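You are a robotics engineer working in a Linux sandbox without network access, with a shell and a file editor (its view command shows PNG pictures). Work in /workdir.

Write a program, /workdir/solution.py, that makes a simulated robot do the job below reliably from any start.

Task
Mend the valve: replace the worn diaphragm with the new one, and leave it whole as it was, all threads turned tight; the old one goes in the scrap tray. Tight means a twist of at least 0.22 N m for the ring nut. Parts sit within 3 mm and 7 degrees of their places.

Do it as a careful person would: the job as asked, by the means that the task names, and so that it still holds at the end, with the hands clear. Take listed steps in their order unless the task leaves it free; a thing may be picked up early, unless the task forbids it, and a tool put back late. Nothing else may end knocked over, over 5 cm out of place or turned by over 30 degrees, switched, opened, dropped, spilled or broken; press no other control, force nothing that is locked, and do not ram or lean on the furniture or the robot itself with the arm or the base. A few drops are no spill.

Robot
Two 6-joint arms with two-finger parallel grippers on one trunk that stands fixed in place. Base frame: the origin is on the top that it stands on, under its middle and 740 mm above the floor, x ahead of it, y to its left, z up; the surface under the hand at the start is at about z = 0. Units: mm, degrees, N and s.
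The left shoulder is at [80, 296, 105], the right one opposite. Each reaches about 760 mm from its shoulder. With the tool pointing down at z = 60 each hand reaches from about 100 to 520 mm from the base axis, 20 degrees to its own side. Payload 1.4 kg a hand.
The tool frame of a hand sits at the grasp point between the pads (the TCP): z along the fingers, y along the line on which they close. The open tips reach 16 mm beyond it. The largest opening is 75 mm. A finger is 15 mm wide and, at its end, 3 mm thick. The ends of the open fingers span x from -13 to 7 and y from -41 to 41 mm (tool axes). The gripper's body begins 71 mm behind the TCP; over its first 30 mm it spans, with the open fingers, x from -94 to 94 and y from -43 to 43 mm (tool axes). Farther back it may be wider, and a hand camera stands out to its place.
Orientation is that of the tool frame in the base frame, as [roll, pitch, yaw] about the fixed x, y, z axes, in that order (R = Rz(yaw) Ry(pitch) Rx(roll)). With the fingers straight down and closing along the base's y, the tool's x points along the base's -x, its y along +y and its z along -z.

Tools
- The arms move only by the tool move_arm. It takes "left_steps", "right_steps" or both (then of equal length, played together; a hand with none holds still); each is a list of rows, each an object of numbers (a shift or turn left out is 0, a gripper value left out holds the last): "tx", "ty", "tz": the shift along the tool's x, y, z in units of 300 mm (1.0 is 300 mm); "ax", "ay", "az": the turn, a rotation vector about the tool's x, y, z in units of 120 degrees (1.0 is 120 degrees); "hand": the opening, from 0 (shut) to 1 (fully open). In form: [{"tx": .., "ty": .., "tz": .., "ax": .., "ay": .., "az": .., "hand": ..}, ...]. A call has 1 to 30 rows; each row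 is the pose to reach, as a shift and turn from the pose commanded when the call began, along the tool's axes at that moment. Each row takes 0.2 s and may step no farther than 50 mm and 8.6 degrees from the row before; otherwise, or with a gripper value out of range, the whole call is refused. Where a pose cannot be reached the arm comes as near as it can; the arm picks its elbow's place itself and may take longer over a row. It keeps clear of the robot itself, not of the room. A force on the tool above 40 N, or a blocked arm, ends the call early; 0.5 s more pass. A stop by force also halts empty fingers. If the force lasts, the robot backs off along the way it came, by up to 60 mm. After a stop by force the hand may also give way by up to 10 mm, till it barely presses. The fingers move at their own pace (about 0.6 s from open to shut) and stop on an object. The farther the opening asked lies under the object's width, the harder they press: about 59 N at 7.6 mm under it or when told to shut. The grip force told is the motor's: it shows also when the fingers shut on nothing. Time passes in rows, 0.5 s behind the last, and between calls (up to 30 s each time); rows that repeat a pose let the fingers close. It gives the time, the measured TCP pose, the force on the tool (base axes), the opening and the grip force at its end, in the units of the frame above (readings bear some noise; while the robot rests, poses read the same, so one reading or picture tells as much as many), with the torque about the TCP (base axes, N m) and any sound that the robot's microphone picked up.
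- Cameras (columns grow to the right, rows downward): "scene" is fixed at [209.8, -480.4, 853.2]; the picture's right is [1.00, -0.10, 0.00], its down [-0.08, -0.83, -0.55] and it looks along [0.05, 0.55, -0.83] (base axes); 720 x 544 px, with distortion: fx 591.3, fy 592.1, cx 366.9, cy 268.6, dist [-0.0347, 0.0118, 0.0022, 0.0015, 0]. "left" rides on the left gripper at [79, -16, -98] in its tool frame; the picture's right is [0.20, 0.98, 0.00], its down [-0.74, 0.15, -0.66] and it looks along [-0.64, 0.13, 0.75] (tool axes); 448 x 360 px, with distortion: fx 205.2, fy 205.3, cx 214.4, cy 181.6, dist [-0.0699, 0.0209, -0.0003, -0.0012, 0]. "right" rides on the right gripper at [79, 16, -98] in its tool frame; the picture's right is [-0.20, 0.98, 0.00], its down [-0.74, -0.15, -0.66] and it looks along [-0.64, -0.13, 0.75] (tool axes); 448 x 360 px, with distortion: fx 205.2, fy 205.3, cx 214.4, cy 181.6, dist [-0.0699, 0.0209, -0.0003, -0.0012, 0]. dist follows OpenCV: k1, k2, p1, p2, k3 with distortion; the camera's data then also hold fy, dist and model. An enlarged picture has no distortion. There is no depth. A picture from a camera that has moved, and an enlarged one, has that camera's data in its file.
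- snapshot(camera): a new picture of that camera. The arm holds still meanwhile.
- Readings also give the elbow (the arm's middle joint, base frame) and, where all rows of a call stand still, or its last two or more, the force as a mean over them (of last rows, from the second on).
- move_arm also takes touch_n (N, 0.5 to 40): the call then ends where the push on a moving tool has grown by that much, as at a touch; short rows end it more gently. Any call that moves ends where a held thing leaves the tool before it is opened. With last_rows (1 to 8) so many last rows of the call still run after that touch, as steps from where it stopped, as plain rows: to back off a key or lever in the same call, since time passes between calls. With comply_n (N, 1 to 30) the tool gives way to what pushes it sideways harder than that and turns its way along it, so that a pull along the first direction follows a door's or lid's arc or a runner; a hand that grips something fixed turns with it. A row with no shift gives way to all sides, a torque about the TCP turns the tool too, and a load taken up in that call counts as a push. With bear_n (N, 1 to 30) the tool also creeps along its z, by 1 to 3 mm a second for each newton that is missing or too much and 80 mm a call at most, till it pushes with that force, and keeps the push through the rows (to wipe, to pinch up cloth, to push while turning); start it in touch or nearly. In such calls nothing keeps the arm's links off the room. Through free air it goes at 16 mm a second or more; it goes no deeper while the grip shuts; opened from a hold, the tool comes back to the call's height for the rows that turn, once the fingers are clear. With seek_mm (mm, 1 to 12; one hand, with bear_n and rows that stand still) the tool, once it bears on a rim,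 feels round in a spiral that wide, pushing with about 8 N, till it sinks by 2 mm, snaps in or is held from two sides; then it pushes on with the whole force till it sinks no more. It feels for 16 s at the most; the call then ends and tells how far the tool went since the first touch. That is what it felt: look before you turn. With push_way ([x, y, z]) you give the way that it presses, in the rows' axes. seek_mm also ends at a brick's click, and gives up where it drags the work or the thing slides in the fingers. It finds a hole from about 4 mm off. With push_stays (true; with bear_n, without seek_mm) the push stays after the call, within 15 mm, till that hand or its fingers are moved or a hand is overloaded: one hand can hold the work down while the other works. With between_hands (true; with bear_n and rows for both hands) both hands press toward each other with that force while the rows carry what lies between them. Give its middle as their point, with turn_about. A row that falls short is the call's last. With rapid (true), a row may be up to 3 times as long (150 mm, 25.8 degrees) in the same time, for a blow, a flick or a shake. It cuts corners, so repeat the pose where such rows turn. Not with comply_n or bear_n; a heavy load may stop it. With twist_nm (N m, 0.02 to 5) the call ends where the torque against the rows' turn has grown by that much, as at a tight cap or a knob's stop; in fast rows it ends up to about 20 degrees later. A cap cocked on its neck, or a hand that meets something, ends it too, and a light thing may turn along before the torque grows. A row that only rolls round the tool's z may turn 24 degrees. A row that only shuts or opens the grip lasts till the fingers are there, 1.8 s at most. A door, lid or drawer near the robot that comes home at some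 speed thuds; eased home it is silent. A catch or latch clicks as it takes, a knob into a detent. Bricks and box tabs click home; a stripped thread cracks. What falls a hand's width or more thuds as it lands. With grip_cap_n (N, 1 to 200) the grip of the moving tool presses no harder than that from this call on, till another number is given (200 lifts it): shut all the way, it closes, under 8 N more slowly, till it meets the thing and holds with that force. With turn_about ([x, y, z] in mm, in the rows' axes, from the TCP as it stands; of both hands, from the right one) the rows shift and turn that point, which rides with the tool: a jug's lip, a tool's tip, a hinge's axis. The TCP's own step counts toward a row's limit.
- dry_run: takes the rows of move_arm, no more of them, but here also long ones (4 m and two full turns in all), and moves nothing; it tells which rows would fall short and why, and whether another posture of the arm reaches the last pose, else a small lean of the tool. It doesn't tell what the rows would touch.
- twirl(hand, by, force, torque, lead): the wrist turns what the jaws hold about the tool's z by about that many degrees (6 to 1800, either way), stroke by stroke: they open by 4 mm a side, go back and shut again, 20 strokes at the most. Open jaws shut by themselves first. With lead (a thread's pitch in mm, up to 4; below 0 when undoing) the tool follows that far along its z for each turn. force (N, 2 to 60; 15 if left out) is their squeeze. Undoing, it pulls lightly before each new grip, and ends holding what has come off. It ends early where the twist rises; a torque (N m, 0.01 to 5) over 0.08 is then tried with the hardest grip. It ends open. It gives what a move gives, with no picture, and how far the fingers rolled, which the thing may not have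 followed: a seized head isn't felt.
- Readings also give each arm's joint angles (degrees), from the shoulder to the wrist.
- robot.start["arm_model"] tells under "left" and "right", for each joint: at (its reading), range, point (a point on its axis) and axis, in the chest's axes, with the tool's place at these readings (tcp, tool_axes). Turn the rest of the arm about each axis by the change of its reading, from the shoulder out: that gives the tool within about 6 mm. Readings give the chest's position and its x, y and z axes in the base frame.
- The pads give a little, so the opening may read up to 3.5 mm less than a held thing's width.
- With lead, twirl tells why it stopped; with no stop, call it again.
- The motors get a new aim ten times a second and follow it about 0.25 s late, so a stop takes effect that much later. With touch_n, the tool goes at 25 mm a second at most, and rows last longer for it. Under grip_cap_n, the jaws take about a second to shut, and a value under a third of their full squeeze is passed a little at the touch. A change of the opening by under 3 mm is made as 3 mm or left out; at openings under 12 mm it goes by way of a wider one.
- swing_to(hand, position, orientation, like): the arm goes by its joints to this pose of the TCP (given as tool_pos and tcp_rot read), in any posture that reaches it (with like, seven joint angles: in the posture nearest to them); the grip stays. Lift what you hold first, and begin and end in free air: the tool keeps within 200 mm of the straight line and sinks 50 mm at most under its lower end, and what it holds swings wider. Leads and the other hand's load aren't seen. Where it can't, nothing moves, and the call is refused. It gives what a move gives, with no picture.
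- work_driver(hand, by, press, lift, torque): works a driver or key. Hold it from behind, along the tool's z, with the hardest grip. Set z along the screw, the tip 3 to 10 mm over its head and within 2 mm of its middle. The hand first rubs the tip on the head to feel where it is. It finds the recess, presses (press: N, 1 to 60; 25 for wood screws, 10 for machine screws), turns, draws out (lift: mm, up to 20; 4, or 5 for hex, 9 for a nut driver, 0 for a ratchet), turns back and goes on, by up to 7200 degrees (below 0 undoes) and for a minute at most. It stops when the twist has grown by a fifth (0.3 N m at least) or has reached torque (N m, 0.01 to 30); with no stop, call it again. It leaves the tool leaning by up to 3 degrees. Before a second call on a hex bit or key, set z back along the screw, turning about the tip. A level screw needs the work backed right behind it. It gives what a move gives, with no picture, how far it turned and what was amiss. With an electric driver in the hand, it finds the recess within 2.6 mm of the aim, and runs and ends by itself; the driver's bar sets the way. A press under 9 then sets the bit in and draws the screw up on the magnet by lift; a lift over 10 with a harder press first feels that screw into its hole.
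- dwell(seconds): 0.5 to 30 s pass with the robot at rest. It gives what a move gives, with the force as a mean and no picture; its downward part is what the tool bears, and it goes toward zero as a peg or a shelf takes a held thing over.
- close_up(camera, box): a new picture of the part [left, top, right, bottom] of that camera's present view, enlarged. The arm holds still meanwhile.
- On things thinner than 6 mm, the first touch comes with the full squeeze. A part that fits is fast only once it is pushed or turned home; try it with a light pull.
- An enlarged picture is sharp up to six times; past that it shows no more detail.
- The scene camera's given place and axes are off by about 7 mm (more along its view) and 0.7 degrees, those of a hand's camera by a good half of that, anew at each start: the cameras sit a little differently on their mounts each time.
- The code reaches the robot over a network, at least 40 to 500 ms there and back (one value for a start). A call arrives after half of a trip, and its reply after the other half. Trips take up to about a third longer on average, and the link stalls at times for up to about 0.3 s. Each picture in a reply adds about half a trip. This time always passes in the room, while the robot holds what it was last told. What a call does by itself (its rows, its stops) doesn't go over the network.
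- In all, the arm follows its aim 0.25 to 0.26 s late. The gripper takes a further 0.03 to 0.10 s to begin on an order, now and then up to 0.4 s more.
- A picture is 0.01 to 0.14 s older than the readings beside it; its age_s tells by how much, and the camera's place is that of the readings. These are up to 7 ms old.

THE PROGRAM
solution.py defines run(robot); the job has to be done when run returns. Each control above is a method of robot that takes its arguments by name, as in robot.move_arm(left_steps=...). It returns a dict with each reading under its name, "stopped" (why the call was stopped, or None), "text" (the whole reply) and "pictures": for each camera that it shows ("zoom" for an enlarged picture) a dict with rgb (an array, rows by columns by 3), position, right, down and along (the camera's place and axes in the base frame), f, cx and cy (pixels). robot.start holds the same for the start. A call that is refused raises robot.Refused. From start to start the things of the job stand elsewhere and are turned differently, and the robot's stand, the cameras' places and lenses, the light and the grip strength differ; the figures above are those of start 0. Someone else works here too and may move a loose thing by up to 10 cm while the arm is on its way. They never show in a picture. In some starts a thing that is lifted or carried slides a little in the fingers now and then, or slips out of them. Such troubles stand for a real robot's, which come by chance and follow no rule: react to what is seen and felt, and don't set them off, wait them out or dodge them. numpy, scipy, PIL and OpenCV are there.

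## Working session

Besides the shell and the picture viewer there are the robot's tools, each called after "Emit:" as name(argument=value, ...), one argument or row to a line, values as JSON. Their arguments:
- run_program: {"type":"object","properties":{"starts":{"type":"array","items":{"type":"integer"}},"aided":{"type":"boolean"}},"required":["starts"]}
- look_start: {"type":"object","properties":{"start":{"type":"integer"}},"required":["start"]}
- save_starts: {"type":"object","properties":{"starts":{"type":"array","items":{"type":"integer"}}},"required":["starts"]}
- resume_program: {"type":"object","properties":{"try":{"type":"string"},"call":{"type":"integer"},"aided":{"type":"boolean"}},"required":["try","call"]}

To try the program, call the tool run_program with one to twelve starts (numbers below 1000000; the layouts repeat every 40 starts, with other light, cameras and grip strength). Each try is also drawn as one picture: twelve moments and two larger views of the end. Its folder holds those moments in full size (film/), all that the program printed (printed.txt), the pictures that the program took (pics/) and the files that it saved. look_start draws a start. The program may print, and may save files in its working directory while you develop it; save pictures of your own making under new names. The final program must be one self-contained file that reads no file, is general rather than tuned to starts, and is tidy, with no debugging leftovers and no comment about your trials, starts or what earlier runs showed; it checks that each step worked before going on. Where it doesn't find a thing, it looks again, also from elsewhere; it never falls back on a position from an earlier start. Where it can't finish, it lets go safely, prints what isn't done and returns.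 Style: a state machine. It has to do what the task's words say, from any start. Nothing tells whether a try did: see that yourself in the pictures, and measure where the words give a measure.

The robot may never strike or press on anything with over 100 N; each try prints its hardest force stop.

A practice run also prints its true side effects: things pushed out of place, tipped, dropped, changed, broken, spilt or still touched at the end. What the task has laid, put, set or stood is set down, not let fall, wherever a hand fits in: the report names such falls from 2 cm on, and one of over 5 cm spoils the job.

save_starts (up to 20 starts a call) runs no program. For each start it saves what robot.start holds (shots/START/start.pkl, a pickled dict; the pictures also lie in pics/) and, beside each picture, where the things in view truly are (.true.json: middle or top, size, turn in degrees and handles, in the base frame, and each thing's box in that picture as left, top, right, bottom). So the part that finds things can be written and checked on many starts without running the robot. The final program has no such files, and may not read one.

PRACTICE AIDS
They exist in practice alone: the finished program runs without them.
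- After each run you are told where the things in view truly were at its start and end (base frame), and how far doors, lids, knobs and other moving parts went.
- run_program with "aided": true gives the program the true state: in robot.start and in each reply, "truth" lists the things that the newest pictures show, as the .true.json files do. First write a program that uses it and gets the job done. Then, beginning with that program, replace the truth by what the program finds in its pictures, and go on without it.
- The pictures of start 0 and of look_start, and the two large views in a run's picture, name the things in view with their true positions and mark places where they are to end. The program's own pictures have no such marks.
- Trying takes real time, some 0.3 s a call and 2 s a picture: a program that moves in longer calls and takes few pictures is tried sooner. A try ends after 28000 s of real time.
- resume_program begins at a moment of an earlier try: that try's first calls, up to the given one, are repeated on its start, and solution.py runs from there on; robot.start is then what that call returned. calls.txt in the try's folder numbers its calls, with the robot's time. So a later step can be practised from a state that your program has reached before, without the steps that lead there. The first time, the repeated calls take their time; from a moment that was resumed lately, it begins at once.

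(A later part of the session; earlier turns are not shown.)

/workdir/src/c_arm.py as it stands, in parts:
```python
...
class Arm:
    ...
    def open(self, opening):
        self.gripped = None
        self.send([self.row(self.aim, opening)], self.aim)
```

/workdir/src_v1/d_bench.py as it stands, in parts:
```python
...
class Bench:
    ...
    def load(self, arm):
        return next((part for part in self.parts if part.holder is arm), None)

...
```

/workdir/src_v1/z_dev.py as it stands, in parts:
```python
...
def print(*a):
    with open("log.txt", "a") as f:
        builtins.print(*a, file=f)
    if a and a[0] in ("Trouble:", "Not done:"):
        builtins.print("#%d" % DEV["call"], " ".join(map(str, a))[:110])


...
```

```bash
cd /workdir; cat src/c_arm.py
```

```text
# ----------------------------------------------------------------------------------- arms

FULL_OPENING = 75
LEAN = 15  # Leaning outward by this much, the hand reaches higher and its camera sees more.


class Arm:
    """One arm with its camera. Poses given to it are true ones; error maps its readings to those."""

    def __init__(self, robot, side):
        self.robot, self.side, self.reading = robot, side, robot.start
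        model = robot.start["arm_model"][side]
        chest = np.array(robot.start["chest position"])
        turning = [i for i, axis in enumerate(model["axis"]) if length(axis) > 0.5]
        self.axes = np.array(model["axis"], float)[turning]
        self.axes /= np.linalg.norm(self.axes, axis=1, keepdims=True)
        self.pivots = np.array(model["point"])[turning] + chest
        self.limits = (np.array(model["range"]) - np.array(model["at"])[:, None])[turning]
        self.rest = pose(np.array(model["tcp"]) + chest,
                         Rotation.from_matrix(np.array(model["tool_axes"]).T).as_rotvec(degrees=True))
        self.base = self.pivots[0, :2]
        self.foot = lathe([(72, 0), (72, 165)], "dark", self.base, 16)
        self.outward = np.sign(self.base[1])
        self.home = self.lookout(55 * self.outward)
        self.aim = self.read()
        self.error = np.zeros(6)
        self.gripped = None  # The opening at which the fingers took hold.
        self.eye = Camera(robot, side)
        self.mount = inverse(self.read()) @ self.eye.place

    # ---- what the readings tell

    def read(self):
        turn = Rotation.from_euler("xyz", self.reading[self.side + "_tcp_rot"], degrees=True)
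        return pose(self.reading[self.side + "_tool_pos"], turn.as_rotvec(degrees=True))

    @property
    def opening(self):
        return self.reading[self.side + "_gripper_width"]

    @property
    def pinching(self):
        """Whether the fingers press on something."""
        return self.reading[self.side + "_finger_force"] > 3 and self.opening > 6

    @property
    def holding(self):
        """Whether they still press on what they gripped."""
        return self.gripped is not None and self.pinching and abs(self.opening - self.gripped) < 2.5

    @property
    def twist(self):
        return self.reading[self.side + "_torque"][2]

    def heading(self, place):
        return bearing(np.asarray(place)[:2] - self.base)

    @property
    def wrist(self):
        """How far the hand is rolled out of the arm's plane, clockwise from above."""
        tool = self.tool
        return (self.heading(tool[:3, 3]) - bearing(tool[:3, 1]) + 270) % 360 - 180

    def lookout(self, heading):
        """A pose drawn back and high, from which the camera overlooks the mat."""
        return pose((*self.base, 0), (0, 0, heading)) @ tool_pose((190, 0, 190), 0, LEAN)

    def plane(self, frame):
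        """Turns a step from the axes of the arm's plane, in which the error is kept, to the base's."""
        return np.kron(np.eye(2), pose(turn=(0, 0, self.heading(frame[:3, 3])))[:3, :3])

    @property
    def tool(self):
        read = self.read()
        return nudge(read, self.plane(read) @ self.error)

    @tool.setter
    def tool(self, true):
        read = self.read()
        self.error = self.plane(read).T @ gap(read, true)

    def as_read(self, frame):
        return nudge(frame, -self.plane(frame) @ self.error)

    @property
    def camera(self):
        self.eye.place = self.tool @ self.mount
        return self.eye

    def fingers(self):
        return placed(finger_shape(self.opening), self.tool)

    def calibrate(self):
        """Find how the camera truly sits, by the finger tips that it sees. Returns whether it saw them."""
        shape = finger_shape(self.opening)
        picture = self.camera.close_up(apply(self.tool, corners_of(shape)), 9)
        guesses = [pose(depth * picture.place[:3, 2]) @ self.tool for depth in (0, -6, 6, -12, 12)]
        frames = [locate(picture, shape, guess, (5, 5, 5, 0.3, 0.3, 0.3), span=8)[0] for guess in guesses]
        scores = [agreement(picture, placed(shape, frame), ()) for frame in frames]
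        dev_note("calibrate", np.array(scores), gap(np.eye(4), inverse(self.tool) @ frames[np.argmax(scores)]))  #DEV
        if max(scores) > 0.8:
            self.mount = inverse(frames[np.argmax(scores)]) @ self.tool @ self.mount
        return max(scores) > 0.8

    # ---- kinematics

    def room(self, frame):
        """Degrees left to the nearest joint limit at this pose; negative if it is out of reach."""
        goal, weights = self.as_read(frame), np.array([1, 1, 1, 3.5, 3.5, 3.5])
        angles = np.zeros(len(self.axes))
        angles[0] = (self.heading(goal[:3, 3]) - self.heading(self.rest[:3, 3])) * self.axes[0, 2]
        for _ in range(25):
            link, axes, pivots = np.eye(4), [], []
            for axis, pivot, angle in zip(self.axes, self.pivots, angles):
                axes.append(link[:3, :3] @ axis)
                pivots.append(apply(link, pivot))
                link = link @ nudge(np.eye(4), np.r_[0, 0, 0, axis * angle], pivot)
            tool = link @ self.rest
            miss = gap(tool, goal) * weights
            if length(miss) < 0.5:
                return float(np.minimum(angles - self.limits[:, 0], self.limits[:, 1] - angles).min())
            slopes = np.c_[np.radians(np.cross(axes, tool[:3, 3] - pivots)), axes].T * weights[:, None]
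            change = np.linalg.solve(slopes.T @ slopes + 0.01 * np.eye(len(angles)), slopes.T @ miss)
            angles += change * min(1, 30 / abs(change).max())
        return -90.0

    def can_go(self, *frames):
        """Whether the robot finds a way through these poses that keeps the arm clear of itself."""
        rows = [self.row(self.as_read(frame)) for frame in frames]
        return "fall short" not in self.robot.dry_run(**{self.side + "_steps": rows})["text"]

    # ---- motion

    def row(self, aim, opening=None):
        step = gap(np.eye(4), inverse(self.aim) @ aim) / (300, 300, 300, 120, 120, 120)
        row = dict(zip(("tx", "ty", "tz", "ax", "ay", "az"), map(float, step)))
        return row if opening is None else {**row, "hand": min(opening / FULL_OPENING, 1.0)}

    def send(self, rows, aim, **options):
        """Play rows that end at the aim. The arm may fall short, so the aim is kept near the reading."""
        self.reading = self.robot.move_arm(**{self.side + "_steps": rows}, **options)
        lag = gap(self.read(), aim)
        dev_move(self, rows, options, lag)  #DEV
        lag *= np.repeat([3 / max(3, length(lag[:3])), 1 / max(1, length(lag[3:]))], 3)
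        self.aim = nudge(self.read(), lag)
        if self.gripped is not None and not self.holding:
            self.gripped = None
            return "its hold is lost"
        return self.reading["stopped"]

    def steer(self, aims, pace=40, opening=None, **options):
        """Move through the aims at so many mm a row. Returns why the arm was stopped, if it was."""
        path, last = [], self.aim
        for aim in aims:
            step = gap(last, aim)
            count = max(1, int(np.ceil(max(length(step[:3]) / pace, length(step[3:]) / 7))))
            path += [nudge(last, step * (k + 1) / count) for k in range(count)]
            last = aim
        for first in range(0, len(path), 24):
            part = path[first:first + 24]
            stopped = self.send([self.row(aim, opening) for aim in part], part[-1], **options)
            if stopped or length(gap(self.read(), part[-1])[:3]) > 32:
                return stopped or "fell short"
        return None

    def go(self, *frames, **options):
        """Move through poses in free air."""
        self.check(self.steer([self.as_read(frame) for frame in frames], **options))

    def check(self, stopped):
        if stopped:
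            raise Trouble(f"the {self.side} arm was stopped: {stopped}")

    def shift(self, step, **options):
        """Move the aim by a step, so that the joints' lag stays as it is."""
        return self.steer([nudge(self.aim, np.asarray(step, float))], **options)

    def settle(self, goal, tolerances, point=np.eye(4), tries=3, detour=(0, 0, 0)):
        """Bring a frame that rides with the tool to the goal, within tolerances sideways and in height.

        The joints stick, but they lag alike when they come from the same side. So a fine
        correction comes in from a detour (outward, across, up), taken only along the axes that are off.
        """
        for attempt in range(tries):
            frame = self.tool @ point
            plane, miss = self.plane(frame), gap(frame, goal)
            outward, across, up = abs(plane.T @ miss)[:3] > np.repeat(tolerances, (2, 1))
            askew = length(miss[3:5]) > 2
            if not (outward or across or up or askew):
                return
            axes = np.array([outward or up or askew, across or askew, outward or up or askew])
            step = plane.T @ miss * np.r_[axes, askew, askew, 0] * (1 if attempt < 2 else 0.7)
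            aim = nudge(self.aim, plane @ step, frame[:3, 3])
            aside = pose(plane[:3, :3] @ (axes * detour)) @ aim
            self.check(self.steer([aside, aside, aim] if np.any(detour) else [aim], pace=10))

    def inch(self, distance):
        """Shift the jaws' middle finely along the tool's y, creeping across the arm's plane, where it sticks least."""
        start, across = self.read(), self.plane(self.tool)[:, 1]
        way = across * np.sign(across[:3] @ start[:3, 1])
        for _ in range(30):
            left = distance - (inverse(start) @ self.read())[1, 3]
            if abs(left) < 0.08:
                return
            self.check(self.shift(way * (0.3 * np.sign(left) + 0.6 * left)))

    def glide(self, goal, point=np.eye(4), **options):
        """Take a frame that rides with the tool straight up or down, making up for its drift on the way."""
        strides = int(abs(gap(self.tool @ point, goal)[2]) / 22) + 1
        for left in range(strides, 0, -1):
            step = gap(self.tool @ point, goal) * (0.7, 0.7, 1 / left, 0, 0, 0)
            height = self.aim[2, 3] + step[2]
            stopped = self.shift(step, pace=4, **options)
            if stopped or abs(self.read()[2, 3] - height) > 13:
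                return stopped or "held back"
        return None

    def bear(self, force):
        """Creep down, for a few centimetres at most, until the tool presses with this force."""
        down = [-float(axis) for axis in self.tool[2, :3]]
        self.check(self.send([self.row(self.aim)] * 10, self.aim, bear_n=force, push_way=down))

    def roll(self, angle, pace=22, **options):
        """Turn about the tool's z, clockwise from above, at so many degrees a row."""
        count = int(abs(angle) / pace) + 1
        rows = [{"az": angle * (k + 1) / count / 120} for k in range(count)]
        return self.send(rows, self.aim @ pose(turn=(0, 0, angle)), **options)

    def grip(self, force):
        self.send([self.row(self.aim, 0)], self.aim, grip_cap_n=force)
        self.gripped = self.opening

    def open(self, opening):
        self.gripped = None
        self.send([self.row(self.aim, opening)], self.aim)
```

```bash
cd /workdir; grep -n "=== STATE" runs/082_start448/log.txt; ls runs/082_start448; awk '/=== STATE TIGHTEN_NUT/{f=1} f' runs/082_start448/log.txt | cut -c1-230 | head -150
```

```text
1:=== STATE SURVEY call 0 real -0 error [('left', array([0., 0., 0., 0., 0., 0.])), ('right', array([0., 0., 0., 0., 0., 0.]))]
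68:=== STATE UNDO_NUT call 28 real 75 error [('left', array([-0. , -0. ,  2.4,  2.6, -3.1,  0. ])), ('right', array([ 0. ,  0. , -3.4, -2.4,  3.4, -0. ]))]
176:=== STATE LIFT_CYLINDER call 107 real 209 error [('left', array([-0.5, 12.4, -4.4,  1.9, -3. , -0.5])), ('right', array([ 0. ,  0. , -3.4, -2.4,  3.4, -0. ]))]
217:=== STATE LIFT_PISTON call 126 real 247 error [('left', array([-0.7, 10.1, -0.5,  2.6, -2.9, -0.4])), ('right', array([ 0. ,  0. , -3.4, -2.4,  3.4, -0. ]))]
252:=== STATE SCRAP_DIAPHRAGM call 143 real 282 error [('left', array([-0.5, 12.3, -0.4,  2.7, -2.6, -0.1])), ('right', array([ 0. ,  0. , -3.4, -2.4,  3.4, -0. ]))]
290:=== STATE FIT_DIAPHRAGM call 163 real 318 error [('left', array([-1.9, 10.5,  3.2,  3.3, -2.5,  0.3])), ('right', array([ 0. ,  0. , -3.4, -2.4,  3.4, -0. ]))]
344:=== STATE FIT_PISTON call 198 real 390 error [('left', array([-0.6, 11.5,  0. ,  2.7, -2.8, -0.1])), ('right', array([ 0. ,  0. , -3.4, -2.4,  3.4, -0. ]))]
407:=== STATE CHECK_SPRING call 228 real 467 error [('left', array([-1.2, 10.5,  0.2,  2.9, -3.2, -0. ])), ('right', array([ 0. ,  0. , -3.4, -2.4,  3.4, -0. ]))]
412:=== STATE FIT_CYLINDER call 232 real 473 error [('left', array([-1.3,  8.9, -0.1,  2.9, -3.2, -0.3])), ('right', array([ 0. ,  0. , -3.4, -2.4,  3.4, -0. ]))]
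465:=== STATE TIGHTEN_NUT call 260 real 551 error [('left', array([-0.6, 10.5,  0.3,  2.7, -3. , -0.1])), ('right', array([ 0. ,  0. , -3.4, -2.4,  3.4, -0. ]))]
663:=== STATE TIGHTEN_NUT call 408 real 920 error [('left', array([-0.1, 10.4, -4.4,  1.9, -3.3, -0.8])), ('right', array([ 0. ,  0. , -3.4, -2.4,  3.4, -0. ]))]
670:=== STATE TIGHTEN_NUT call 415 real 927 error [('left', array([-0.1, 10.4, -4.4,  1.9, -3.3, -0.8])), ('right', array([ 0. ,  0. , -3.4, -2.4,  3.4, -0. ]))]
677:=== STATE TIGHTEN_NUT call 422 real 934 error [('left', array([-0.1, 10.4, -4.4,  1.9, -3.3, -0.8])), ('right', array([ 0. ,  0. , -3.4, -2.4,  3.4, -0. ]))]
685:=== STATE TIGHTEN_NUT call 430 real 943 error [('left', array([-0.1, 10.4, -4.4,  1.9, -3.3, -0.8])), ('right', array([ 0. ,  0. , -3.4, -2.4,  3.4, -0. ]))]
942:=== STATE WITHDRAW call 591 real 1162 error [('left', array([-0.5, 12.2, -3.5,  2. , -3.2, -0.3])), ('right', array([ 0. ,  0. , -3.4, -2.4,  3.4, -0. ]))]
calls.txt
film
film.png
log.txt
map.jpg
pics
printed.txt
solution.py
state0000.pkl
state0028.pkl
state0107.pkl
state0126.pkl
state0143.pkl
state0163.pkl
state0198.pkl
state0228.pkl
state0232.pkl
state0260.pkl
state0408.pkl
state0415.pkl
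state0422.pkl
state0430.pkl
state0591.pkl
=== STATE TIGHTEN_NUT call 260 real 551 error [('left', array([-0.6, 10.5,  0.3,  2.7, -3. , -0.1])), ('right', array([ 0. ,  0. , -3.4, -2.4,  3.4, -0. ]))]
#262 [387] l go<cross<travel n2 : at [321.7  21.1 185.6] lag [ 0.1 -1.7  1.1  1.2  0.3 -0.4] F [-3.0, 4.3, -4.2] M [-0.05, 0.0, -0.01] w 74.9 g 0.0  
     fit 106 measure  n 274 inl 0.87 x [ 0.22  0.14  0.25  0.01 -0.11 -0.01] sd [0.19 0.15 0.32 0.23 0.32 0.13]
#264 [392] l go<straddled<__enter__ n15 {'touch_n': 15}: at [322.2  18.6 116.8] lag [-0.3  0.8 -1.8  1.3  1.3 -0.2] F [0.8, -1.9, 1.0] M [0.02, 0.05, 0.06] w 74.9 g 0.0  
     fit 107 measure  n 284 inl 0.88 x [-0.2  -0.03  4.17  0.39 -0.35  0.34] sd [0.21 0.16 0.32 0.28 0.37 0.12]
#266 [393] l settle<straddled<__enter__ n1 : at [322.8  19.3 112.5] lag [-1.5  1.   0.6  2.4  1.7 -0.1] F [-1.0, -0.8, 1.3] M [0.02, 0.02, 0.01] w 74.9 g 0.0  ['left hand out of reach, approached as far as the arm can: row 1 (row 
#267 [395] l shift<glide<straddled n3 {'touch_n': 15}: at [322.1  19.5  97.2] lag [-1.6  1.   4.4  0.4  0.2  0.1] F [1.8, -1.8, 2.0] M [0.03, 0.04, 0.06] w 74.9 g 0.1  
#268 [396] l shift<glide<straddled n2 {'touch_n': 15}: at [321.4  19.5  87.4] lag [-0.7  0.6  4.8  0.2 -0.   0.1] F [5.8, -6.4, 3.7] M [0.06, 0.04, -0.01] w 74.9 g 0.1  
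     fit 108 measure  n 271 inl 0.89 x [-0.58 -0.73  0.49  0.13 -0.09  0.04] sd [0.19 0.15 0.3  0.27 0.34 0.13]
#270 [398] l roll<release<grip n6 : at [322.1  20.8  83.5] lag [-0.4 -0.   6.3  0.1 -0.4  0.5] F [5.6, -5.9, 2.1] M [0.02, 0.01, -0.07] w 74.9 g 0.0  
#271 [399] l settle<grip<run_down n1 : at [320.7  21.2  83.6] lag [ 1.6 -0.9  6.8 -0.2 -0.7  0.6] F [-0.7, 0.0, -1.2] M [-0.01, 0.02, -0.05] w 74.9 g 0.0  
#272 [400] l settle<grip<run_down n1 : at [322.1  19.9  89.6] lag [ 0.6 -0.4  0.7  0.1 -0.4  0.6] F [-2.8, 2.3, -2.8] M [-0.04, -0.05, -0.04] w 74.9 g 0.1  
#273 [402] l grip<grip<run_down n1 {'grip_cap_n': 25}: at [324.5  17.9  90.6] lag [-1.8  1.6 -0.3  0.4  0.1  0.4] F [-0.2, 0.7, -0.2] M [-0.08, -0.02, 0.02] w 53.1 g 21.7  
#274 [403] l shift<run_down<<genexpr> n1 : at [324.7  17.8  90.4] lag [-2.   1.7 -4.1  0.4  0.2  0.4] F [2.7, -1.2, 1.4] M [0.04, 0.04, -0.04] w 53.1 g 21.9  
        TRUTH ring nut ([310.0, 0.0, 77.0], 0) 145.0
#275 [409] l roll<run_down<<genexpr> n19 {'twist_nm': 0.2}: at [324.7  24.6  87.5] lag [-1.5 -5.7  0.4 -1.3 -0.4 -1. ] F [2.1, -1.9, 0.5] M [-0.39, -0.14, 0.13] w 53.1 g 22.2  
#276 [410] l open<release<grip n1 : at [325.4  22.6  87.5] lag [-1.4 -0.9  0.2 -0.1  0.  -0.6] F [2.0, -2.1, 1.8] M [0.09, 0.0, 0.08] w 71.9 g 0.1  
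#277 [413] l roll<release<grip n10 : at [323.5  17.9  87.5] lag [ 0.6  3.7  0.2  0.6 -0.5  1.2] F [6.6, -5.8, 1.7] M [0.02, 0.11, -0.06] w 71.9 g 0.0  
#278 [414] l settle<grip<run_down n1 : at [321.7  20.2  86.6] lag [ 0.6  2.5  1.   0.4 -0.4  0.6] F [3.3, -3.3, 0.3] M [-0.01, 0.01, -0.01] w 71.9 g 0.0  
#279 [416] l grip<grip<run_down n1 {'grip_cap_n': 25}: at [324.7  18.2  86.4] lag [-2.5  4.5  1.2  0.7  0.5  0.4] F [3.9, -4.5, -0.2] M [-0.06, 0.05, -0.07] w 53.8 g 21.7  
        TRUTH ring nut ([310.0, 0.0, 76.0], 0) -74.0
#280 [421] l roll<run_down<<genexpr> n19 {'twist_nm': 0.2}: at [324.7  24.6  84.5] lag [-1.5 -3.7  2.6 -0.7 -0.1 -0.8] F [3.1, -4.0, 1.0] M [-0.13, -0.12, 0.13] w 53.5 g 21.2  
#281 [422] l open<release<grip n1 : at [323.5  23.4  84.5] lag [ 0.4 -1.1  1.6 -0.7 -0.  -0.3] F [3.4, -3.0, 0.0] M [0.08, 0.0, 0.08] w 71.6 g 0.0  
#282 [423] l shift<release<grip n1 : at [323.   23.8  85.6] lag [ 0.9 -1.5  3.5 -0.7 -0.  -0.2] F [-1.2, 2.8, -2.5] M [0.0, -0.05, 0.0] w 71.6 g 0.0  
#283 [426] l roll<release<grip n11 : at [322.4  20.1  90. ] lag [ 1.4  2.4 -1.7  0.6 -0.4  0.8] F [3.0, -3.7, -0.1] M [0.02, 0.0, -0.11] w 71.6 g 0.0  
#284 [427] l settle<grip<run_down n1 : at [320.8  20.6  87.4] lag [ 2.8  1.8 -1.5  0.4 -0.5  0.8] F [4.7, -2.8, 1.2] M [0.02, 0.03, -0.03] w 71.6 g 0.0  
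#285 [428] l settle<grip<run_down n1 : at [320.9  20.7  87.4] lag [ 3.1  0.4 -1.2  0.4 -0.5  0.7] F [2.3, -1.9, 1.2] M [-0.02, 0.04, -0.02] w 71.6 g 0.0  
#286 [429] l settle<grip<run_down n1 : at [321.   20.7  87.4] lag [ 3.3 -0.3 -1.   0.4 -0.5  0.7] F [0.1, -0.3, -0.7] M [0.04, 0.03, -0.01] w 71.6 g 0.1  
#287 [431] l grip<grip<run_down n1 {'grip_cap_n': 25}: at [324.2  17.7  87.3] lag [-0.4  2.7 -0.8  0.8  0.4  0.4] F [-1.8, 0.7, 0.4] M [-0.05, 0.0, 0.0] w 53.8 g 21.2  
        TRUTH ring nut ([310.0, 0.0, 76.0], 0) 68.0
#288 [436] l roll<run_down<<genexpr> n19 {'twist_nm': 0.2}: at [324.9  24.6  85.9] lag [-1.3 -4.1  0.6 -1.  -0.3 -1.2] F [5.7, -6.8, 1.5] M [-0.03, 0.01, 0.14] w 53.8 g 21.3  
#289 [437] l open<release<grip n1 : at [324.6  22.6  87.2] lag [-0.5 -0.8 -0.9 -0.2 -0.   0. ] F [3.4, -3.1, 0.7] M [0.05, -0.02, 0.05] w 71.6 g 0.1  
#290 [440] l roll<release<grip n10 : at [323.6  18.3  87.7] lag [ 0.6  3.4 -1.4  0.8 -0.3  1.1] F [6.3, -5.8, 1.2] M [0.04, -0.03, 0.02] w 71.6 g 0.0  
#291 [441] l settle<grip<run_down n1 : at [321.1  19.9  87.4] lag [ 1.5  2.8 -1.1  0.4 -0.3  0.8] F [4.4, -3.6, 1.6] M [0.04, 0.08, -0.02] w 71.6 g 0.1  
        TRUTH ring nut ([310.0, 0.0, 76.0], 0) 69.0
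#292 [443] l grip<grip<run_down n1 {'grip_cap_n': 25}: at [324.8  18.5  86.5] lag [-2.5  3.9 -0.1  0.8  0.8  0.4] F [1.0, 0.0, 0.1] M [-0.01, -0.06, 0.0] w 53.1 g 22.3  
        TRUTH ring nut ([310.0, 0.0, 75.0], 0) -148.0
#293 [449] l roll<run_down<<genexpr> n19 {'twist_nm': 0.2}: at [324.7  24.5  84.8] lag [-1.5 -3.4  1.7 -0.8 -0.1 -1.1] F [4.8, -3.6, -0.3] M [-0.4, -0.13, 0.12] w 53.1 g 21.2  
        TRUTH ring nut ([310.0, 0.0, 75.0], 0) -149.0
#294 [450] l open<release<grip n1 : at [324.7  23.5  86.4] lag [-1.1 -1.5 -0.4 -0.   0.1 -0.2] F [2.9, -3.6, 1.2] M [0.08, -0.01, 0.04] w 71.9 g 0.1  
#295 [453] l roll<release<grip n10 : at [322.2  20.   88.1] lag [ 1.5  1.9 -2.1  0.7 -0.2  1. ] F [4.2, -4.6, 2.0] M [0.06, -0.01, -0.07] w 71.9 g 0.1  
#296 [455] l grip<grip<run_down n1 {'grip_cap_n': 25}: at [324.6  17.9  87.7] lag [-1.   3.9 -1.6  1.   0.7  0.8] F [2.1, -2.7, -0.7] M [-0.05, -0.07, -0.04] w 53.5 g 21.9  
        TRUTH ring nut ([310.0, 0.0, 74.0], 0) -9.0
#297 [460] l roll<run_down<<genexpr> n19 {'twist_nm': 0.2}: at [325.2  24.7  85.3] lag [-1.5 -4.   1.3 -0.9  0.1 -0.9] F [2.4, -0.6, 0.0] M [-0.25, -0.1, 0.17] w 53.5 g 21.4  
#298 [461] l open<release<grip n1 : at [323.9  23.6  86.5] lag [ 0.4 -1.6 -0.3 -0.3 -0.  -0.2] F [3.1, -3.3, 1.4] M [0.09, -0.03, 0.06] w 72.3 g 0.0  
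#299 [464] l roll<release<grip n11 : at [321.2  19.8  87. ] lag [ 3.2  2.1 -0.8  0.4 -0.4  0.8] F [6.5, -5.3, 1.2] M [0.05, 0.04, -0.03] w 72.3 g 0.1  
        TRUTH ring nut ([310.0, 0.0, 74.0], 0) -8.0
#300 [466] l grip<grip<run_down n1 {'grip_cap_n': 25}: at [324.6  18.2  87.1] lag [-1.1  3.2 -0.7  0.9  0.4  0.6] F [2.8, -2.0, -0.4] M [0.04, 0.14, -0.1] w 53.8 g 21.7  
        TRUTH ring nut ([310.0, 0.0, 73.0], 0) 133.0
#301 [472] l roll<run_down<<genexpr> n19 {'twist_nm': 0.2}: at [324.7  24.6  85.4] lag [-1.1 -3.5  1.1 -0.7 -0.2 -0.5] F [6.0, -5.6, 2.9] M [0.26, 0.18, 0.1] w 53.8 g 21.5  
#302 [473] l open<release<grip n1 : at [323.2  23.2  85.3] lag [ 0.7 -1.3  0.9 -0.8 -0.2 -0.2] F [2.5, -2.4, 0.2] M [0.08, 0.0, 0.05] w 71.6 g 0.0  
#303 [474] l shift<release<grip n1 : at [323.1  23.4  85.5] lag [ 0.8 -1.5  2.9 -0.8 -0.2 -0.2] F [0.7, -0.8, -1.0] M [0.02, -0.08, 0.05] w 71.6 g 0.1  
#304 [477] l roll<release<grip n10 : at [322.7  20.1  89.5] lag [ 1.2  1.8 -1.4  0.4 -0.4  0.7] F [4.9, -4.9, 1.6] M [0.06, 0.03, -0.04] w 71.6 g 0.0  
#305 [479] l grip<grip<run_down n1 {'grip_cap_n': 25}: at [325.2  18.8  89.6] lag [-1.4  3.1 -1.5  0.6  0.3  0.6] F [4.3, -4.1, 0.7] M [0.09, 0.13, -0.06] w 53.1 g 21.0  
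        TRUTH ring nut ([310.0, 0.0, 72.0], 0) 11.0
#306 [482] l roll<run_down<<genexpr> n19 {'twist_nm': 0.2}: at [321.7  22.5  92.2] lag [  2.4  -1.2  -3.8  -5.1  -0.7 -92.4] F [1.4, -1.6, 0.4] M [0.05, 0.07, -0.22] w 52.8 g 21.4 STOP stopped in row 12 (left hand): the torque gre
#307 [483] l open<release<where n1 : at [321.4  22.4  92.2] lag [ 1.8 -0.7 -2.5 -0.1 -0.1 -1.4] F [0.3, 0.4, -0.3] M [0.0, -0.01, -0.05] w 71.6 g 0.1  
#308 [484] l roll<release<where n1 : at [319.4  22.3  92.8] lag [ 3.9 -0.5 -2.9 -0.1 -0.1 -1. ] F [-6.9, 6.5, -3.2] M [-0.07, 0.01, -0.08] w 71.6 g 0.0  
     fit 109 measure  n 271 inl 0.89 x [ 1.09  1.97 -0.27  0.2   0.14  0.35] sd [0.19 0.15 0.3  0.27 0.35 0.13]
     fit 110 measure  n 146 inl 0.91 x [-0.5   0.   -3.28 -0.24  0.01 -0.  ] sd [0.19 0.08 0.35 0.86 1.08 0.01]
     note nut [321.28  19.91  62.72] 0.23937784673121568
#311 [487] l roll<release<grip n3 : at [320.7  20.4  89.8] lag [-0.1 -0.2  1.5 -0.8 -0.3 -1.9] F [6.0, -5.9, 1.9] M [0.01, 0.04, 0.06] w 71.6 g 0.2  
#312 [488] l settle<grip<tighten n1 : at [320.7  19.8  87.9] lag [ 0.7 -0.5  1.1 -0.3 -0.1 -0.9] F [2.1, -1.9, -0.2] M [0.0, -0.01, 0.04] w 71.6 g 0.1  
#313 [489] l grip<grip<tighten n1 {'grip_cap_n': 40}: at [321.   20.1  87. ] lag [ 0.4 -0.8  2.  -0.2 -0.1 -0.8] F [1.1, -1.6, -0.2] M [0.03, 0.05, 0.08] w 53.5 g 38.7  
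        TRUTH ring nut ([310.0, 0.0, 73.0], 0) 120.0
#314 [491] l roll<tighten<tighten n6 : at [324.2  16.8  88.1] lag [-2.8  2.5  0.9  0.   1.5  0. ] F [7.6, -8.6, 2.9] M [0.65, 0.03, -0.13] w 53.5 g 38.6  
#315 [492] l open<release<centre n1 : at [323.1  16.8  88.2] lag [-1.1  1.9  0.6  0.   0.7  0. ] F [3.6, -3.9, 1.4] M [0.02, -0.08, 0.01] w 72.3 g 0.1  
#316 [493] l roll<release<centre n1 : at [321.   21.7  91.4] lag [ 1.  -3.  -2.6  0.3 -0.  -0.9] F [-2.9, 1.5, -0.4] M [0.05, -0.02, 0.04] w 72.3 g 0.0  
#317 [494] l settle<centre<tighten n1 : at [322.5  19.1 100.8] lag [ 0.6 -1.1 -2.2  0.5  0.3 -0.8] F [-6.7, 5.5, -3.2] M [-0.04, 0.02, 0.01] w 72.3 g 0.1  
#318 [495] l settle<centre<tighten n1 : at [321.   19.8 100.6] lag [ 1.3 -1.4 -2.6  0.9 -0.3 -0.6] F [-6.9, 8.3, -3.4] M [-0.14, 0.01, -0.02] w 72.3 g 0.0  
     fit 111 offsets  n 263 inl 0.73 x [ 1.61 -2.68  1.22 -0.59 -0.1   0.  ] sd [0.09 0.11 0.31 0.38 0.31 0.01]
     fit 112 <genexpr>  n 175 inl 0.74 x [ 0.03 -0.01  0.04  0.3  -0.17  0.  ] sd [0.12 0.14 0.3  1.24 1.07 0.01]
     fit 113 <genexpr>  n 88 inl 0.73 x [ 0.06  0.05 -0.   -0.62  0.65 -0.  ] sd [0.2  0.23 1.   1.04 0.77 0.01]
     note offsets 0.11 -3.22 score 0.76
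#320 [498] l roll<release<centre n5 : at [323.   19.2  93.4] lag [-0.8 -0.7  4.8 -0.4 -0.3 -0.9] F [7.7, -8.3, 3.2] M [0.03, 0.02, 0.05] w 72.3 g 0.2  
#321 [498] l settle<centre<tighten n1 : at [321.3  21.1  98.4] lag [ 0.4 -1.5  5.  -0.7 -0.8 -0.8] F [-1.1, 1.4, -1.6] M [0.0, -0.05, 0.04] w 72.3 g 0.0  
#322 [499] l settle<centre<tighten n1 : at [321.5  20.7  99.8] lag [ 1.  -1.4  3.6 -0.3 -0.4 -0.6] F [-0.6, 0.5, -1.7] M [0.03, -0.02, 0.07] w 72.3 g 0.0  
     fit 114 offsets  n 265 inl 0.76 x [-1.98  1.13  1.53 -0.25 -0.41  0.  ] sd [0.11 0.09 0.31 0.3  0.39 0.01]
     fit 115 <genexpr>  n 178 inl 0.75 x [ 0.04 -0.02 -0.05 -0.02 -0.21  0.  ] sd [0.14 0.11 0.3  1.09 1.34 0.01]
     fit 116 <genexpr>  n 88 inl 0.78 x [-0.05 -0.    0.    0.73  0.62 -0.  ] sd [0.26 0.18 1.   0.7  0.97 0.01]
     note offsets 0.12 -0.10 score 0.79
#324 [501] l roll<release<grip n8 : at [320.7  19.6 101.9] lag [  1.5   0.    0.6  11.1  -4.7 150.8] F [4.1, -5.1, 1.1] M [0.06, 0.06, -0.1] w 72.3 g 0.0  ['left hand out of reach, approached as far as the arm can: row 1 (row 1: j
#325 [502] l settle<grip<pull_up n2 : at [321.8  18.6  90.2] lag [ 0.9  0.5 -2.1  0.3  0.1  0.9] F [-0.9, 2.1, -0.1] M [0.02, -0.01, -0.04] w 72.3 g 0.1  
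#326 [503] l settle<grip<pull_up n1 : at [321.2  18.7  85.2] lag [ 0.9  1.1  0.2  0.1 -0.   0.9] F [3.7, -4.0, 1.1] M [0.02, 0.04, -0.04] w 72.3 g 0.1  
#327 [504] l settle<grip<pull_up n1 : at [321.3  19.6  85.6] lag [ 0.6  0.3  1.4 -0.  -0.1  0.9] F [1.5, -1.8, -1.8] M [-0.06, 0.0, -0.03] w 72.3 g 0.0  
#328 [506] l grip<grip<pull_up n1 {'grip_cap_n': 32}: at [321.4  19.1  85.9] lag [0.5 0.8 1.1 0.1 0.1 0.7] F [-2.1, 0.6, -0.3] M [0.04, -0.37, -0.08] w 53.1 g 28.3  
        TRUTH ring nut ([310.0, 0.0, 73.0], 0) 119.0
#329 [507] l roll<pull_up<tighten n1 : at [321.3  19.1  85.8] lag [ 0.6  0.8  1.2 -0.   0.1 -0.9] F [-1.1, 0.9, -0.6] M [0.0, -0.36, 0.11] w 53.1 g 28.2  
        TRUTH ring nut ([310.0, 0.0, 73.0], 0) 116.0
#330 [508] l roll<pull_up<tighten n1 : at [321.   19.   85.7] lag [ 0.9  0.9  1.3 -0.1 -0.  -0.9] F [-0.1, 1.4, -0.9] M [-0.09, -0.34, 0.12] w 53.1 g 28.5  
        TRUTH ring nut ([310.0, 0.0, 73.0], 0) 113.0
#331 [509] l roll<pull_up<tighten n1 : at [320.9  18.6  85.7] lag [ 1.   1.3  1.3  0.1  0.  -0.7] F [3.1, -3.8, 0.2] M [0.04, -0.21, 0.06] w 53.1 g 28.3  
        TRUTH ring nut ([310.0, 0.0, 73.0], 0) 110.0
#332 [510] l roll<pull_up<tighten n1 : at [321.3  19.2  85.5] lag [ 0.6  0.7  1.5 -0.   0.1 -0.9] F [2.3, -3.8, 0.0] M [-0.03, -0.45, 0.1] w 53.1 g 28.0  
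        TRUTH ring nut ([310.0, 0.0, 73.0], 0) 107.0
#333 [511] l roll<pull_up<tighten n1 : at [321.6  19.6  85.4] lag [ 0.3  0.3  1.6  0.1  0.1 -0.8] F [2.5, -4.5, 1.1] M [-0.05, -0.49, 0.08] w 53.1 g 27.8  
        TRUTH ring nut ([310.0, 0.0, 73.0], 0) 104.0
#334 [512] l roll<pull_up<tighten n1 : at [321.3  19.6  85.2] lag [ 0.6  0.3  1.8 -0.1  0.2 -1.2] F [2.9, -4.0, 0.3] M [-0.12, -0.44, 0.06] w 53.1 g 28.5  
        TRUTH ring nut ([310.0, 0.0, 73.0], 0) 101.0
#335 [512] l roll<pull_up<tighten n1 : at [321.3  19.7  85.1] lag [ 0.6  0.2  1.9  0.   0.2 -0.6] F [2.3, -4.0, 0.3] M [-0.06, -0.33, 0.06] w 53.1 g 28.2  
        TRUTH ring nut ([310.0, 0.0, 73.0], 0) 98.0
#336 [514] l roll<pull_up<tighten n1 : at [321.   20.   85.1] lag [ 0.9 -0.1  1.9 -0.3  0.1 -0.8] F [1.5, -2.3, 0.1] M [-0.1, -0.39, 0.16] w 53.1 g 28.5  
        TRUTH ring nut ([310.0, 0.0, 73.0], 0) 95.0
#337 [514] l roll<pull_up<tighten n1 : at [320.9  19.9  85.3] lag [ 1.   0.   1.7 -0.4 -0.1 -0.8] F [2.4, -5.1, 0.7] M [-0.15, -0.53, 0.13] w 53.1 g 27.6  
        TRUTH ring nut ([310.0, 0.0, 73.0], 0) 92.0
#338 [516] l roll<pull_up<tighten n1 : at [322.   20.7  85.1] lag [-0.1 -0.8  1.9 -0.3 -0.2 -0.3] F [3.4, -4.7, 0.0] M [0.08, -0.09, 0.09] w 53.1 g 28.0  
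        TRUTH ring nut ([310.0, 0.0, 73.0], 0) 89.0
#339 [516] l roll<pull_up<tighten n1 : at [321.2  20.4  84.7] lag [ 0.7 -0.5  2.3 -0.2 -0.3 -0.5] F [-0.6, 0.1, 0.0] M [-0.03, -0.39, 0.12] w 53.1 g 27.8  
        TRUTH ring nut ([310.0, 0.0, 73.0], 0) 86.0
#340 [517] l roll<pull_up<tighten n1 : at [321.3  20.4  84.8] lag [ 0.6 -0.5  2.2 -0.1 -0.3 -0.4] F [4.3, -4.1, 0.6] M [-0.03, -0.24, 0.1] w 53.1 g 27.4  
        TRUTH ring nut ([310.0, 0.0, 73.0], 0) 83.0
#341 [518] l roll<pull_up<tighten n1 : at [321.4  20.5  84.7] lag [ 0.5 -0.6  2.3 -0.  -0.4 -0.2] F [4.7, -5.8, 0.6] M [0.18, 0.11, 0.09] w 53.1 g 28.2  
        TRUTH ring nut ([310.0, 0.0, 73.0], 0) 80.0
#342 [519] l roll<pull_up<tighten n1 : at [321.1  20.7  84.3] lag [ 0.8 -0.8  2.7 -0.1 -0.4 -0.4] F [0.0, 0.3, 0.2] M [-0.08, -0.06, 0.05] w 52.8 g 27.6  
        TRUTH ring nut ([310.0, 0.0, 73.0], 0) 78.0
#343 [520] l roll<pull_up<tighten n1 : at [321.2  20.6  84.4] lag [ 0.7 -0.7  2.6 -0.  -0.5 -0.8] F [3.1, -5.5, 1.0] M [-0.12, -0.2, 0.05] w 52.8 g 27.9  
        TRUTH ring nut ([310.0, 0.0, 73.0], 0) 75.0
#344 [521] l roll<pull_up<tighten n1 : at [321.2  20.8  84.3] lag [ 0.7 -0.9  2.7 -0.  -0.4 -0.5] F [6.2, -7.8, 2.0] M [0.32, 0.32, 0.12] w 52.8 g 27.5  
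        TRUTH ring nut ([310.0, 0.0, 73.0], 0) 72.0
#345 [522] l roll<pull_up<tighten n1 : at [321.   21.1  84.2] lag [ 0.9 -1.2  2.8 -0.1 -0.6 -0.6] F [3.8, -4.3, -0.4] M [-0.27, -0.32, 0.13] w 52.8 g 27.1  
        TRUTH ring nut ([310.0, 0.0, 73.0], 0) 68.0
#346 [523] l roll<pull_up<tighten n1 : at [321.   21.3  83.8] lag [ 0.9 -1.3  3.  -0.2 -0.5 -0.2] F [0.8, 0.5, 0.2] M [0.0, 0.06, 0.12] w 52.8 g 27.4  
        TRUTH ring nut ([310.0, 0.0, 73.0], 0) 66.0
#347 [524] l roll<pull_up<tighten n1 : at [321.2  21.3  83.8] lag [ 0.6 -1.1  2.7 -0.1 -0.5 -0.4] F [4.8, -5.1, 0.4] M [0.14, 0.18, 0.1] w 52.8 g 28.0  
        TRUTH ring nut ([310.0, 0.0, 72.0], 0) 63.0
#348 [525] l roll<pull_up<tighten n1 : at [321.   21.5  83.4] lag [ 0.8 -1.3  3.1 -0.3 -0.5 -0.4] F [-1.7, 0.7, 0.8] M [-0.17, -0.13, 0.1] w 52.8 g 27.0  
        TRUTH ring nut ([310.0, 0.0, 72.0], 0) 60.0
#349 [526] l roll<pull_up<tighten n1 : at [321.   21.4  83.4] lag [ 0.7 -1.1  2.7 -0.1 -0.5 -0.5] F [5.6, -4.9, 1.0] M [0.18, 0.18, 0.08] w 52.8 g 28.0  
        TRUTH ring nut ([310.0, 0.0, 72.0], 0) 57.0
#350 [527] l roll<pull_up<tighten n1 : at [321.1  21.6  83.2] lag [ 0.6 -1.3  2.9 -0.2 -0.3 -0.4] F [4.5, -5.0, 0.5] M [0.17, 0.17, 0.1] w 52.8 g 27.6  
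        TRUTH ring nut ([310.0, 0.0, 72.0], 0) 54.0
#351 [528] l roll<pull_up<tighten n1 : at [321.2  21.7  83.1] lag [ 0.4 -1.3  2.8 -0.4 -0.3 -0.5] F [2.0, -2.6, 0.0] M [-0.27, -0.21, 0.12] w 52.8 g 27.5  
        TRUTH ring nut ([310.0, 0.0, 72.0], 0) 50.0
#352 [530] l roll<pull_up<tighten n1 : at [321.3  21.9  82.8] lag [ 0.3 -1.4  3.  -0.5 -0.3 -0.1] F [3.4, -4.4, 0.3] M [0.23, 0.18, 0.12] w 52.8 g 34.1  
        TRUTH ring nut ([310.0, 0.0, 72.0], 0) 48.0
#353 [531] l roll<pull_up<tighten n1 : at [321.4  21.9  82.9] lag [ 0.2 -1.3  2.6 -0.6 -0.2 -0.7] F [5.0, -6.8, -0.2] M [0.2, 0.17, 0.14] w 52.8 g 34.2  
        TRUTH ring nut ([310.0, 0.0, 72.0], 0) 45.0
#354 [532] l roll<pull_up<tighten n1 : at [321.3  21.9  82.6] lag [ 0.3 -1.3  2.9 -0.7 -0.3 -0.7] F [3.4, -3.0, -0.4] M [-0.36, -0.23, 0.11] w 52.8 g 34.3  
        TRUTH ring nut ([310.0, 0.0, 72.0], 0) 42.0
#355 [533] l roll<pull_up<tighten n1 : at [321.4  22.   82.5] lag [ 0.2 -1.3  2.8 -0.6 -0.3 -0.6] F [2.6, -2.6, -0.5] M [-0.42, -0.18, 0.12] w 52.8 g 34.7  
        TRUTH ring nut ([310.0, 0.0, 72.0], 0) 40.0
#356 [534] l roll<pull_up<tighten n1 : at [321.4  22.   82.5] lag [ 0.2 -1.3  2.7 -0.9 -0.1 -1.7] F [4.0, -1.8, 0.0] M [-0.6, -0.18, 0.14] w 52.8 g 34.6  
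#357 [534] l roll<pull_up<tighten n1 : at [321.3  22.   82.4] lag [ 0.3 -1.3  2.8 -0.7  0.  -3.9] F [3.1, -1.9, -0.3] M [-0.27, -0.11, 0.18] w 52.8 g 34.2  ['left hand out of reach, approached as far as the arm can: row 1 (row 1: 
#358 [535] l roll<pull_up<tighten n1 : at [321.3  22.1  82.6] lag [ 0.3 -1.3  2.5 -0.4  0.1 -3.8] F [2.2, -1.1, 0.5] M [-0.6, -0.19, 0.19] w 52.8 g 34.4  
#359 [536] l roll<pull_up<tighten n1 : at [321.2  22.   82.5] lag [ 0.4 -1.2  2.6 -0.3  0.2 -4. ] F [3.6, -2.8, -0.2] M [-0.19, 0.02, 0.15] w 52.8 g 34.0  
#360 [537] l roll<pull_up<tighten n1 : at [321.1  22.   82.5] lag [ 0.5 -1.2  2.6 -0.4  0.2 -3.9] F [4.4, -0.5, -0.5] M [-0.21, 0.02, 0.14] w 52.8 g 33.9  
#361 [538] l roll<pull_up<tighten n1 : at [321.1  21.9  82.4] lag [ 0.5 -1.1  2.7 -0.3  0.2 -3.7] F [4.4, -0.2, -0.2] M [-0.56, -0.03, 0.06] w 52.8 g 34.7  
#362 [539] l roll<pull_up<tighten n1 : at [321.1  21.9  82.5] lag [ 0.5 -1.1  2.6 -0.3  0.2 -4. ] F [3.8, -1.4, 0.0] M [-0.17, -0.02, 0.11] w 52.8 g 34.4  
        TRUTH ring nut ([310.0, 0.0, 72.0], 0) 39.0
#363 [540] l roll<pull_up<tighten n1 : at [321.   21.8  82.6] lag [ 0.6 -1.   2.5 -0.2  0.5 -3.3] F [6.4, -5.4, 0.2] M [-0.03, 0.16, 0.1] w 52.8 g 34.6  
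```

```bash
cd /workdir; grep -E "^#(266|324|357) " runs/082_start448/log.txt | cut -c100-900; grep -h "out of reach" runs/08[0-2]_start*/log.txt | sed -E 's/.*(\[.(left|right) hand out.*)/\1/' | sed -E 's/[0-9]+(\.[0-9]+)?/N/g' | cut -c1-250 | sort | uniq -c | sort -rn | head -20; sed -n 1,80p src/z_dev.py
```

```text
0.1] F [-1.0, -0.8, 1.3] M [0.02, 0.02, 0.01] w 74.9 g 0.0  ['left hand out of reach, approached as far as the arm can: row 1 (row 1: joint 4 at its end (1 is at the shoulder); short by 4.0 mm and 2.0 degrees)']
] F [4.1, -5.1, 1.1] M [0.06, 0.06, -0.1] w 72.3 g 0.0  ['left hand out of reach, approached as far as the arm can: row 1 (row 1: joint 4 at its end (1 is at the shoulder); short by 2.0 mm and 16.0 degrees)']
 [3.1, -1.9, -0.3] M [-0.27, -0.11, 0.18] w 52.8 g 34.2  ['left hand out of reach, approached as far as the arm can: row 1 (row 1: joint 6 at its end (1 is at the shoulder); short by 1.0 mm and 3.0 degrees)']
     13 ['left hand out of reach, approached as far as the arm can: row N (row N: joint N at its end (N is at the shoulder); short by N mm and N degrees)']
      6 ['left hand out of reach, approached as far as the arm can: row N (row N: joint N, N at its end (N is at the shoulder); short by N mm and N degrees)']


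# ------------------------------------------------------------------------------ development
import json, pickle, base64, time, sys
np.set_printoptions(suppress=True, precision=2, linewidth=220)
DEV = dict(fit=0, call=0, truth={}, draw=True, tag="")
import builtins


def print(*a):
    with open("log.txt", "a") as f:
        builtins.print(*a, file=f)
    if a and a[0] in ("Trouble:", "Not done:"):
        builtins.print("#%d" % DEV["call"], " ".join(map(str, a))[:110])


def dev_keep(picture, shape, guess, spread, others, span):
    if DEV["draw"]:
        pack = lambda S: [(s.corners.astype(np.float32), s.colour, s.traced) for s in S]
        pickle.dump(dict(png=cv2.imencode(".png", picture.raw)[1].tobytes(), K=picture.matrix, place=picture.place, grey=picture.grey, shape=pack(shape), guess=guess, spread=spread, others=pack(others), span=span, who=sys._getframe(2).f_code.co_name), open("fit%03d.pkl" % (DEV["fit"] + 1), "wb"))


def dev_fit(picture, line, offsets, clarity, misses, step, H):
    DEV["fit"] += 1
    good = (clarity > 0.25) & (abs(misses) < 1.5)
    who = sys._getframe(2).f_code.co_name
    print("     fit", DEV["fit"], who, DEV["tag"], "n", len(good), "inl %.2f" % good.mean(), "x", step, "sd", np.sqrt(np.diag(np.linalg.inv(H))))
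    if DEV["draw"]:
        im = picture.raw[:, :, ::-1].copy()
        for u, g, c in zip(line.pixels, good, clarity):
            cv2.circle(im, tuple(np.round(u).astype(int)), 1, (0, 255, 0) if g else (255, 0, 255) if c > 0.25 else (0, 160, 255), -1)
        cv2.imwrite("fit%03d_%s.jpg" % (DEV["fit"], who), im, [1, 88])


STANDARD = ("time:", "chest") + tuple(s + k for s in ("left", "right") for k in ("_tool_pos", "_tcp_rot", "_ft_force", "_torque", "_gripper_width", "_finger_force", "_joint angles", "_elbow", " joints allow"))


def dev_move(arm, rows, options, lag):
    r, h = arm.reading, arm.side
    f = sys._getframe(2)
    names = []
    while f and len(names) < 3 and f.f_code.co_name != "run":
        if f.f_code.co_name not in ("steer", "send"):
            names.append(f.f_code.co_name)
        f = f.f_back
    extra = [l for l in r["text"].split("\n") if l and not l.startswith(STANDARD) and "mean force" not in l and l != r["stopped"]]
    print("#%d [%.0f] %s %s n%d %s: at %s lag %s F %s M %s w %s g %s" % (DEV["call"], r["time"], h[0], "<".join(names), len(rows), options or "", arm.tool[:3, 3].round(1), lag.round(1), r[h + "_ft_force"], r[h + "_torque"], r[h + "_gripper_width"], r[h + "_finger_force"]), ("STOP " + r["stopped"]) if r["stopped"] else "", extra or "")


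def dev_note(*a):
    print("     note", *a)


def dev_spot(camera, thing, place, frame, score):
    print("     spot", camera.name, thing.name, place.round(), "->", None if frame is None else (frame[:3, 3].round(1), round(tilt(frame), 1), round(bearing(frame[:3, 0]))), "score %.2f" % score)


class DevPickler(pickle.Pickler):
    def persistent_id(self, o):
        if isinstance(o, DevRobot): return "robot"
        if isinstance(o, type) and o.__module__ == __name__: return "class " + o.__name__
        if isinstance(o, State): return "state " + o.name
        if isinstance(o, np.ndarray) and o.dtype == np.uint8 and o.ndim == 3: return "picture %d %d" % o.shape[:2]


def dev_save(job):
    DevPickler(open("state%04d.pkl" % DEV["call"], "wb")).dump(job)


def dev_state(job):
    DEV["job"] = job
    print("=== STATE", job.state.name, "call", DEV["call"], "real %.0f" % (time.time() - DEV.setdefault("t0", time.time())), "error", [(a.side, a.error.round(1)) for a in job.bench.arms])
    dev_save(job)
    if job.state.name == DEV.get("stop"):
        job.state = State.WITHDRAW
    if job.state.name == "UNDO_NUT" or DEV.get("stop"):
        dev_map(job.bench)
        print("   things", [(t.name, t.frame[:3, 3].round(), round(bearing(t.frame[:3, 0]))) for t in (job.bench.body, job.bench.tray, job.bench.new) if t.frame is not None])
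```

```bash
cd /workdir; sed -n 322,328p runs/082_start448/calls.txt | cut -c1-600; python3 -c "
import pickle
s=pickle.load(open('shots/0/start.pkl','rb'))
print(s['arm_model']['left'])"
```

```text
322 499.4 s move_arm
323 499.6 s close_up
324 500.8 s move_arm
325 501.9 s move_arm
326 502.9 s move_arm
327 503.9 s move_arm
328 505.8 s move_arm
{'at': [11.84, 25.65, 0.0, 70.1, 85.98, 89.6, 11.78], 'range': [[-148.0, 173.0], [-88.0, 118.0], [0.0, 0.0], [2.0, 175.0], [-88.0, 88.0], [2.0, 178.0], [-118.0, 118.0]], 'point': [[60.0, 300.0, -40.9], [79.6, 295.9, 0.0], [79.6, 295.9, 0.0], [191.4, 272.4, 238.0], [435.9, 221.2, 273.2], [472.3, 213.6, 198.0], [432.6, 221.6, 164.0]], 'axis': [[0.0, 0.0, -1.0], [0.2052, 0.9787, 0.0], [0.0, 0.0, 0.0], [0.2052, 0.9787, 0.0], [0.2052, 0.9787, 0.0], [0.9783, -0.2051, -0.0301], [0.0309, 0.0006, 0.9995]], 'slides': [False, False, False, False, False, False, False], 'tcp': [384.6, 221.6, 34.4], 'tool_axes': [[-0.9995, 0.0009, 0.0309], [0.0009, 1.0, -0.0006], [-0.0309, -0.0006, -0.9995]]}
```

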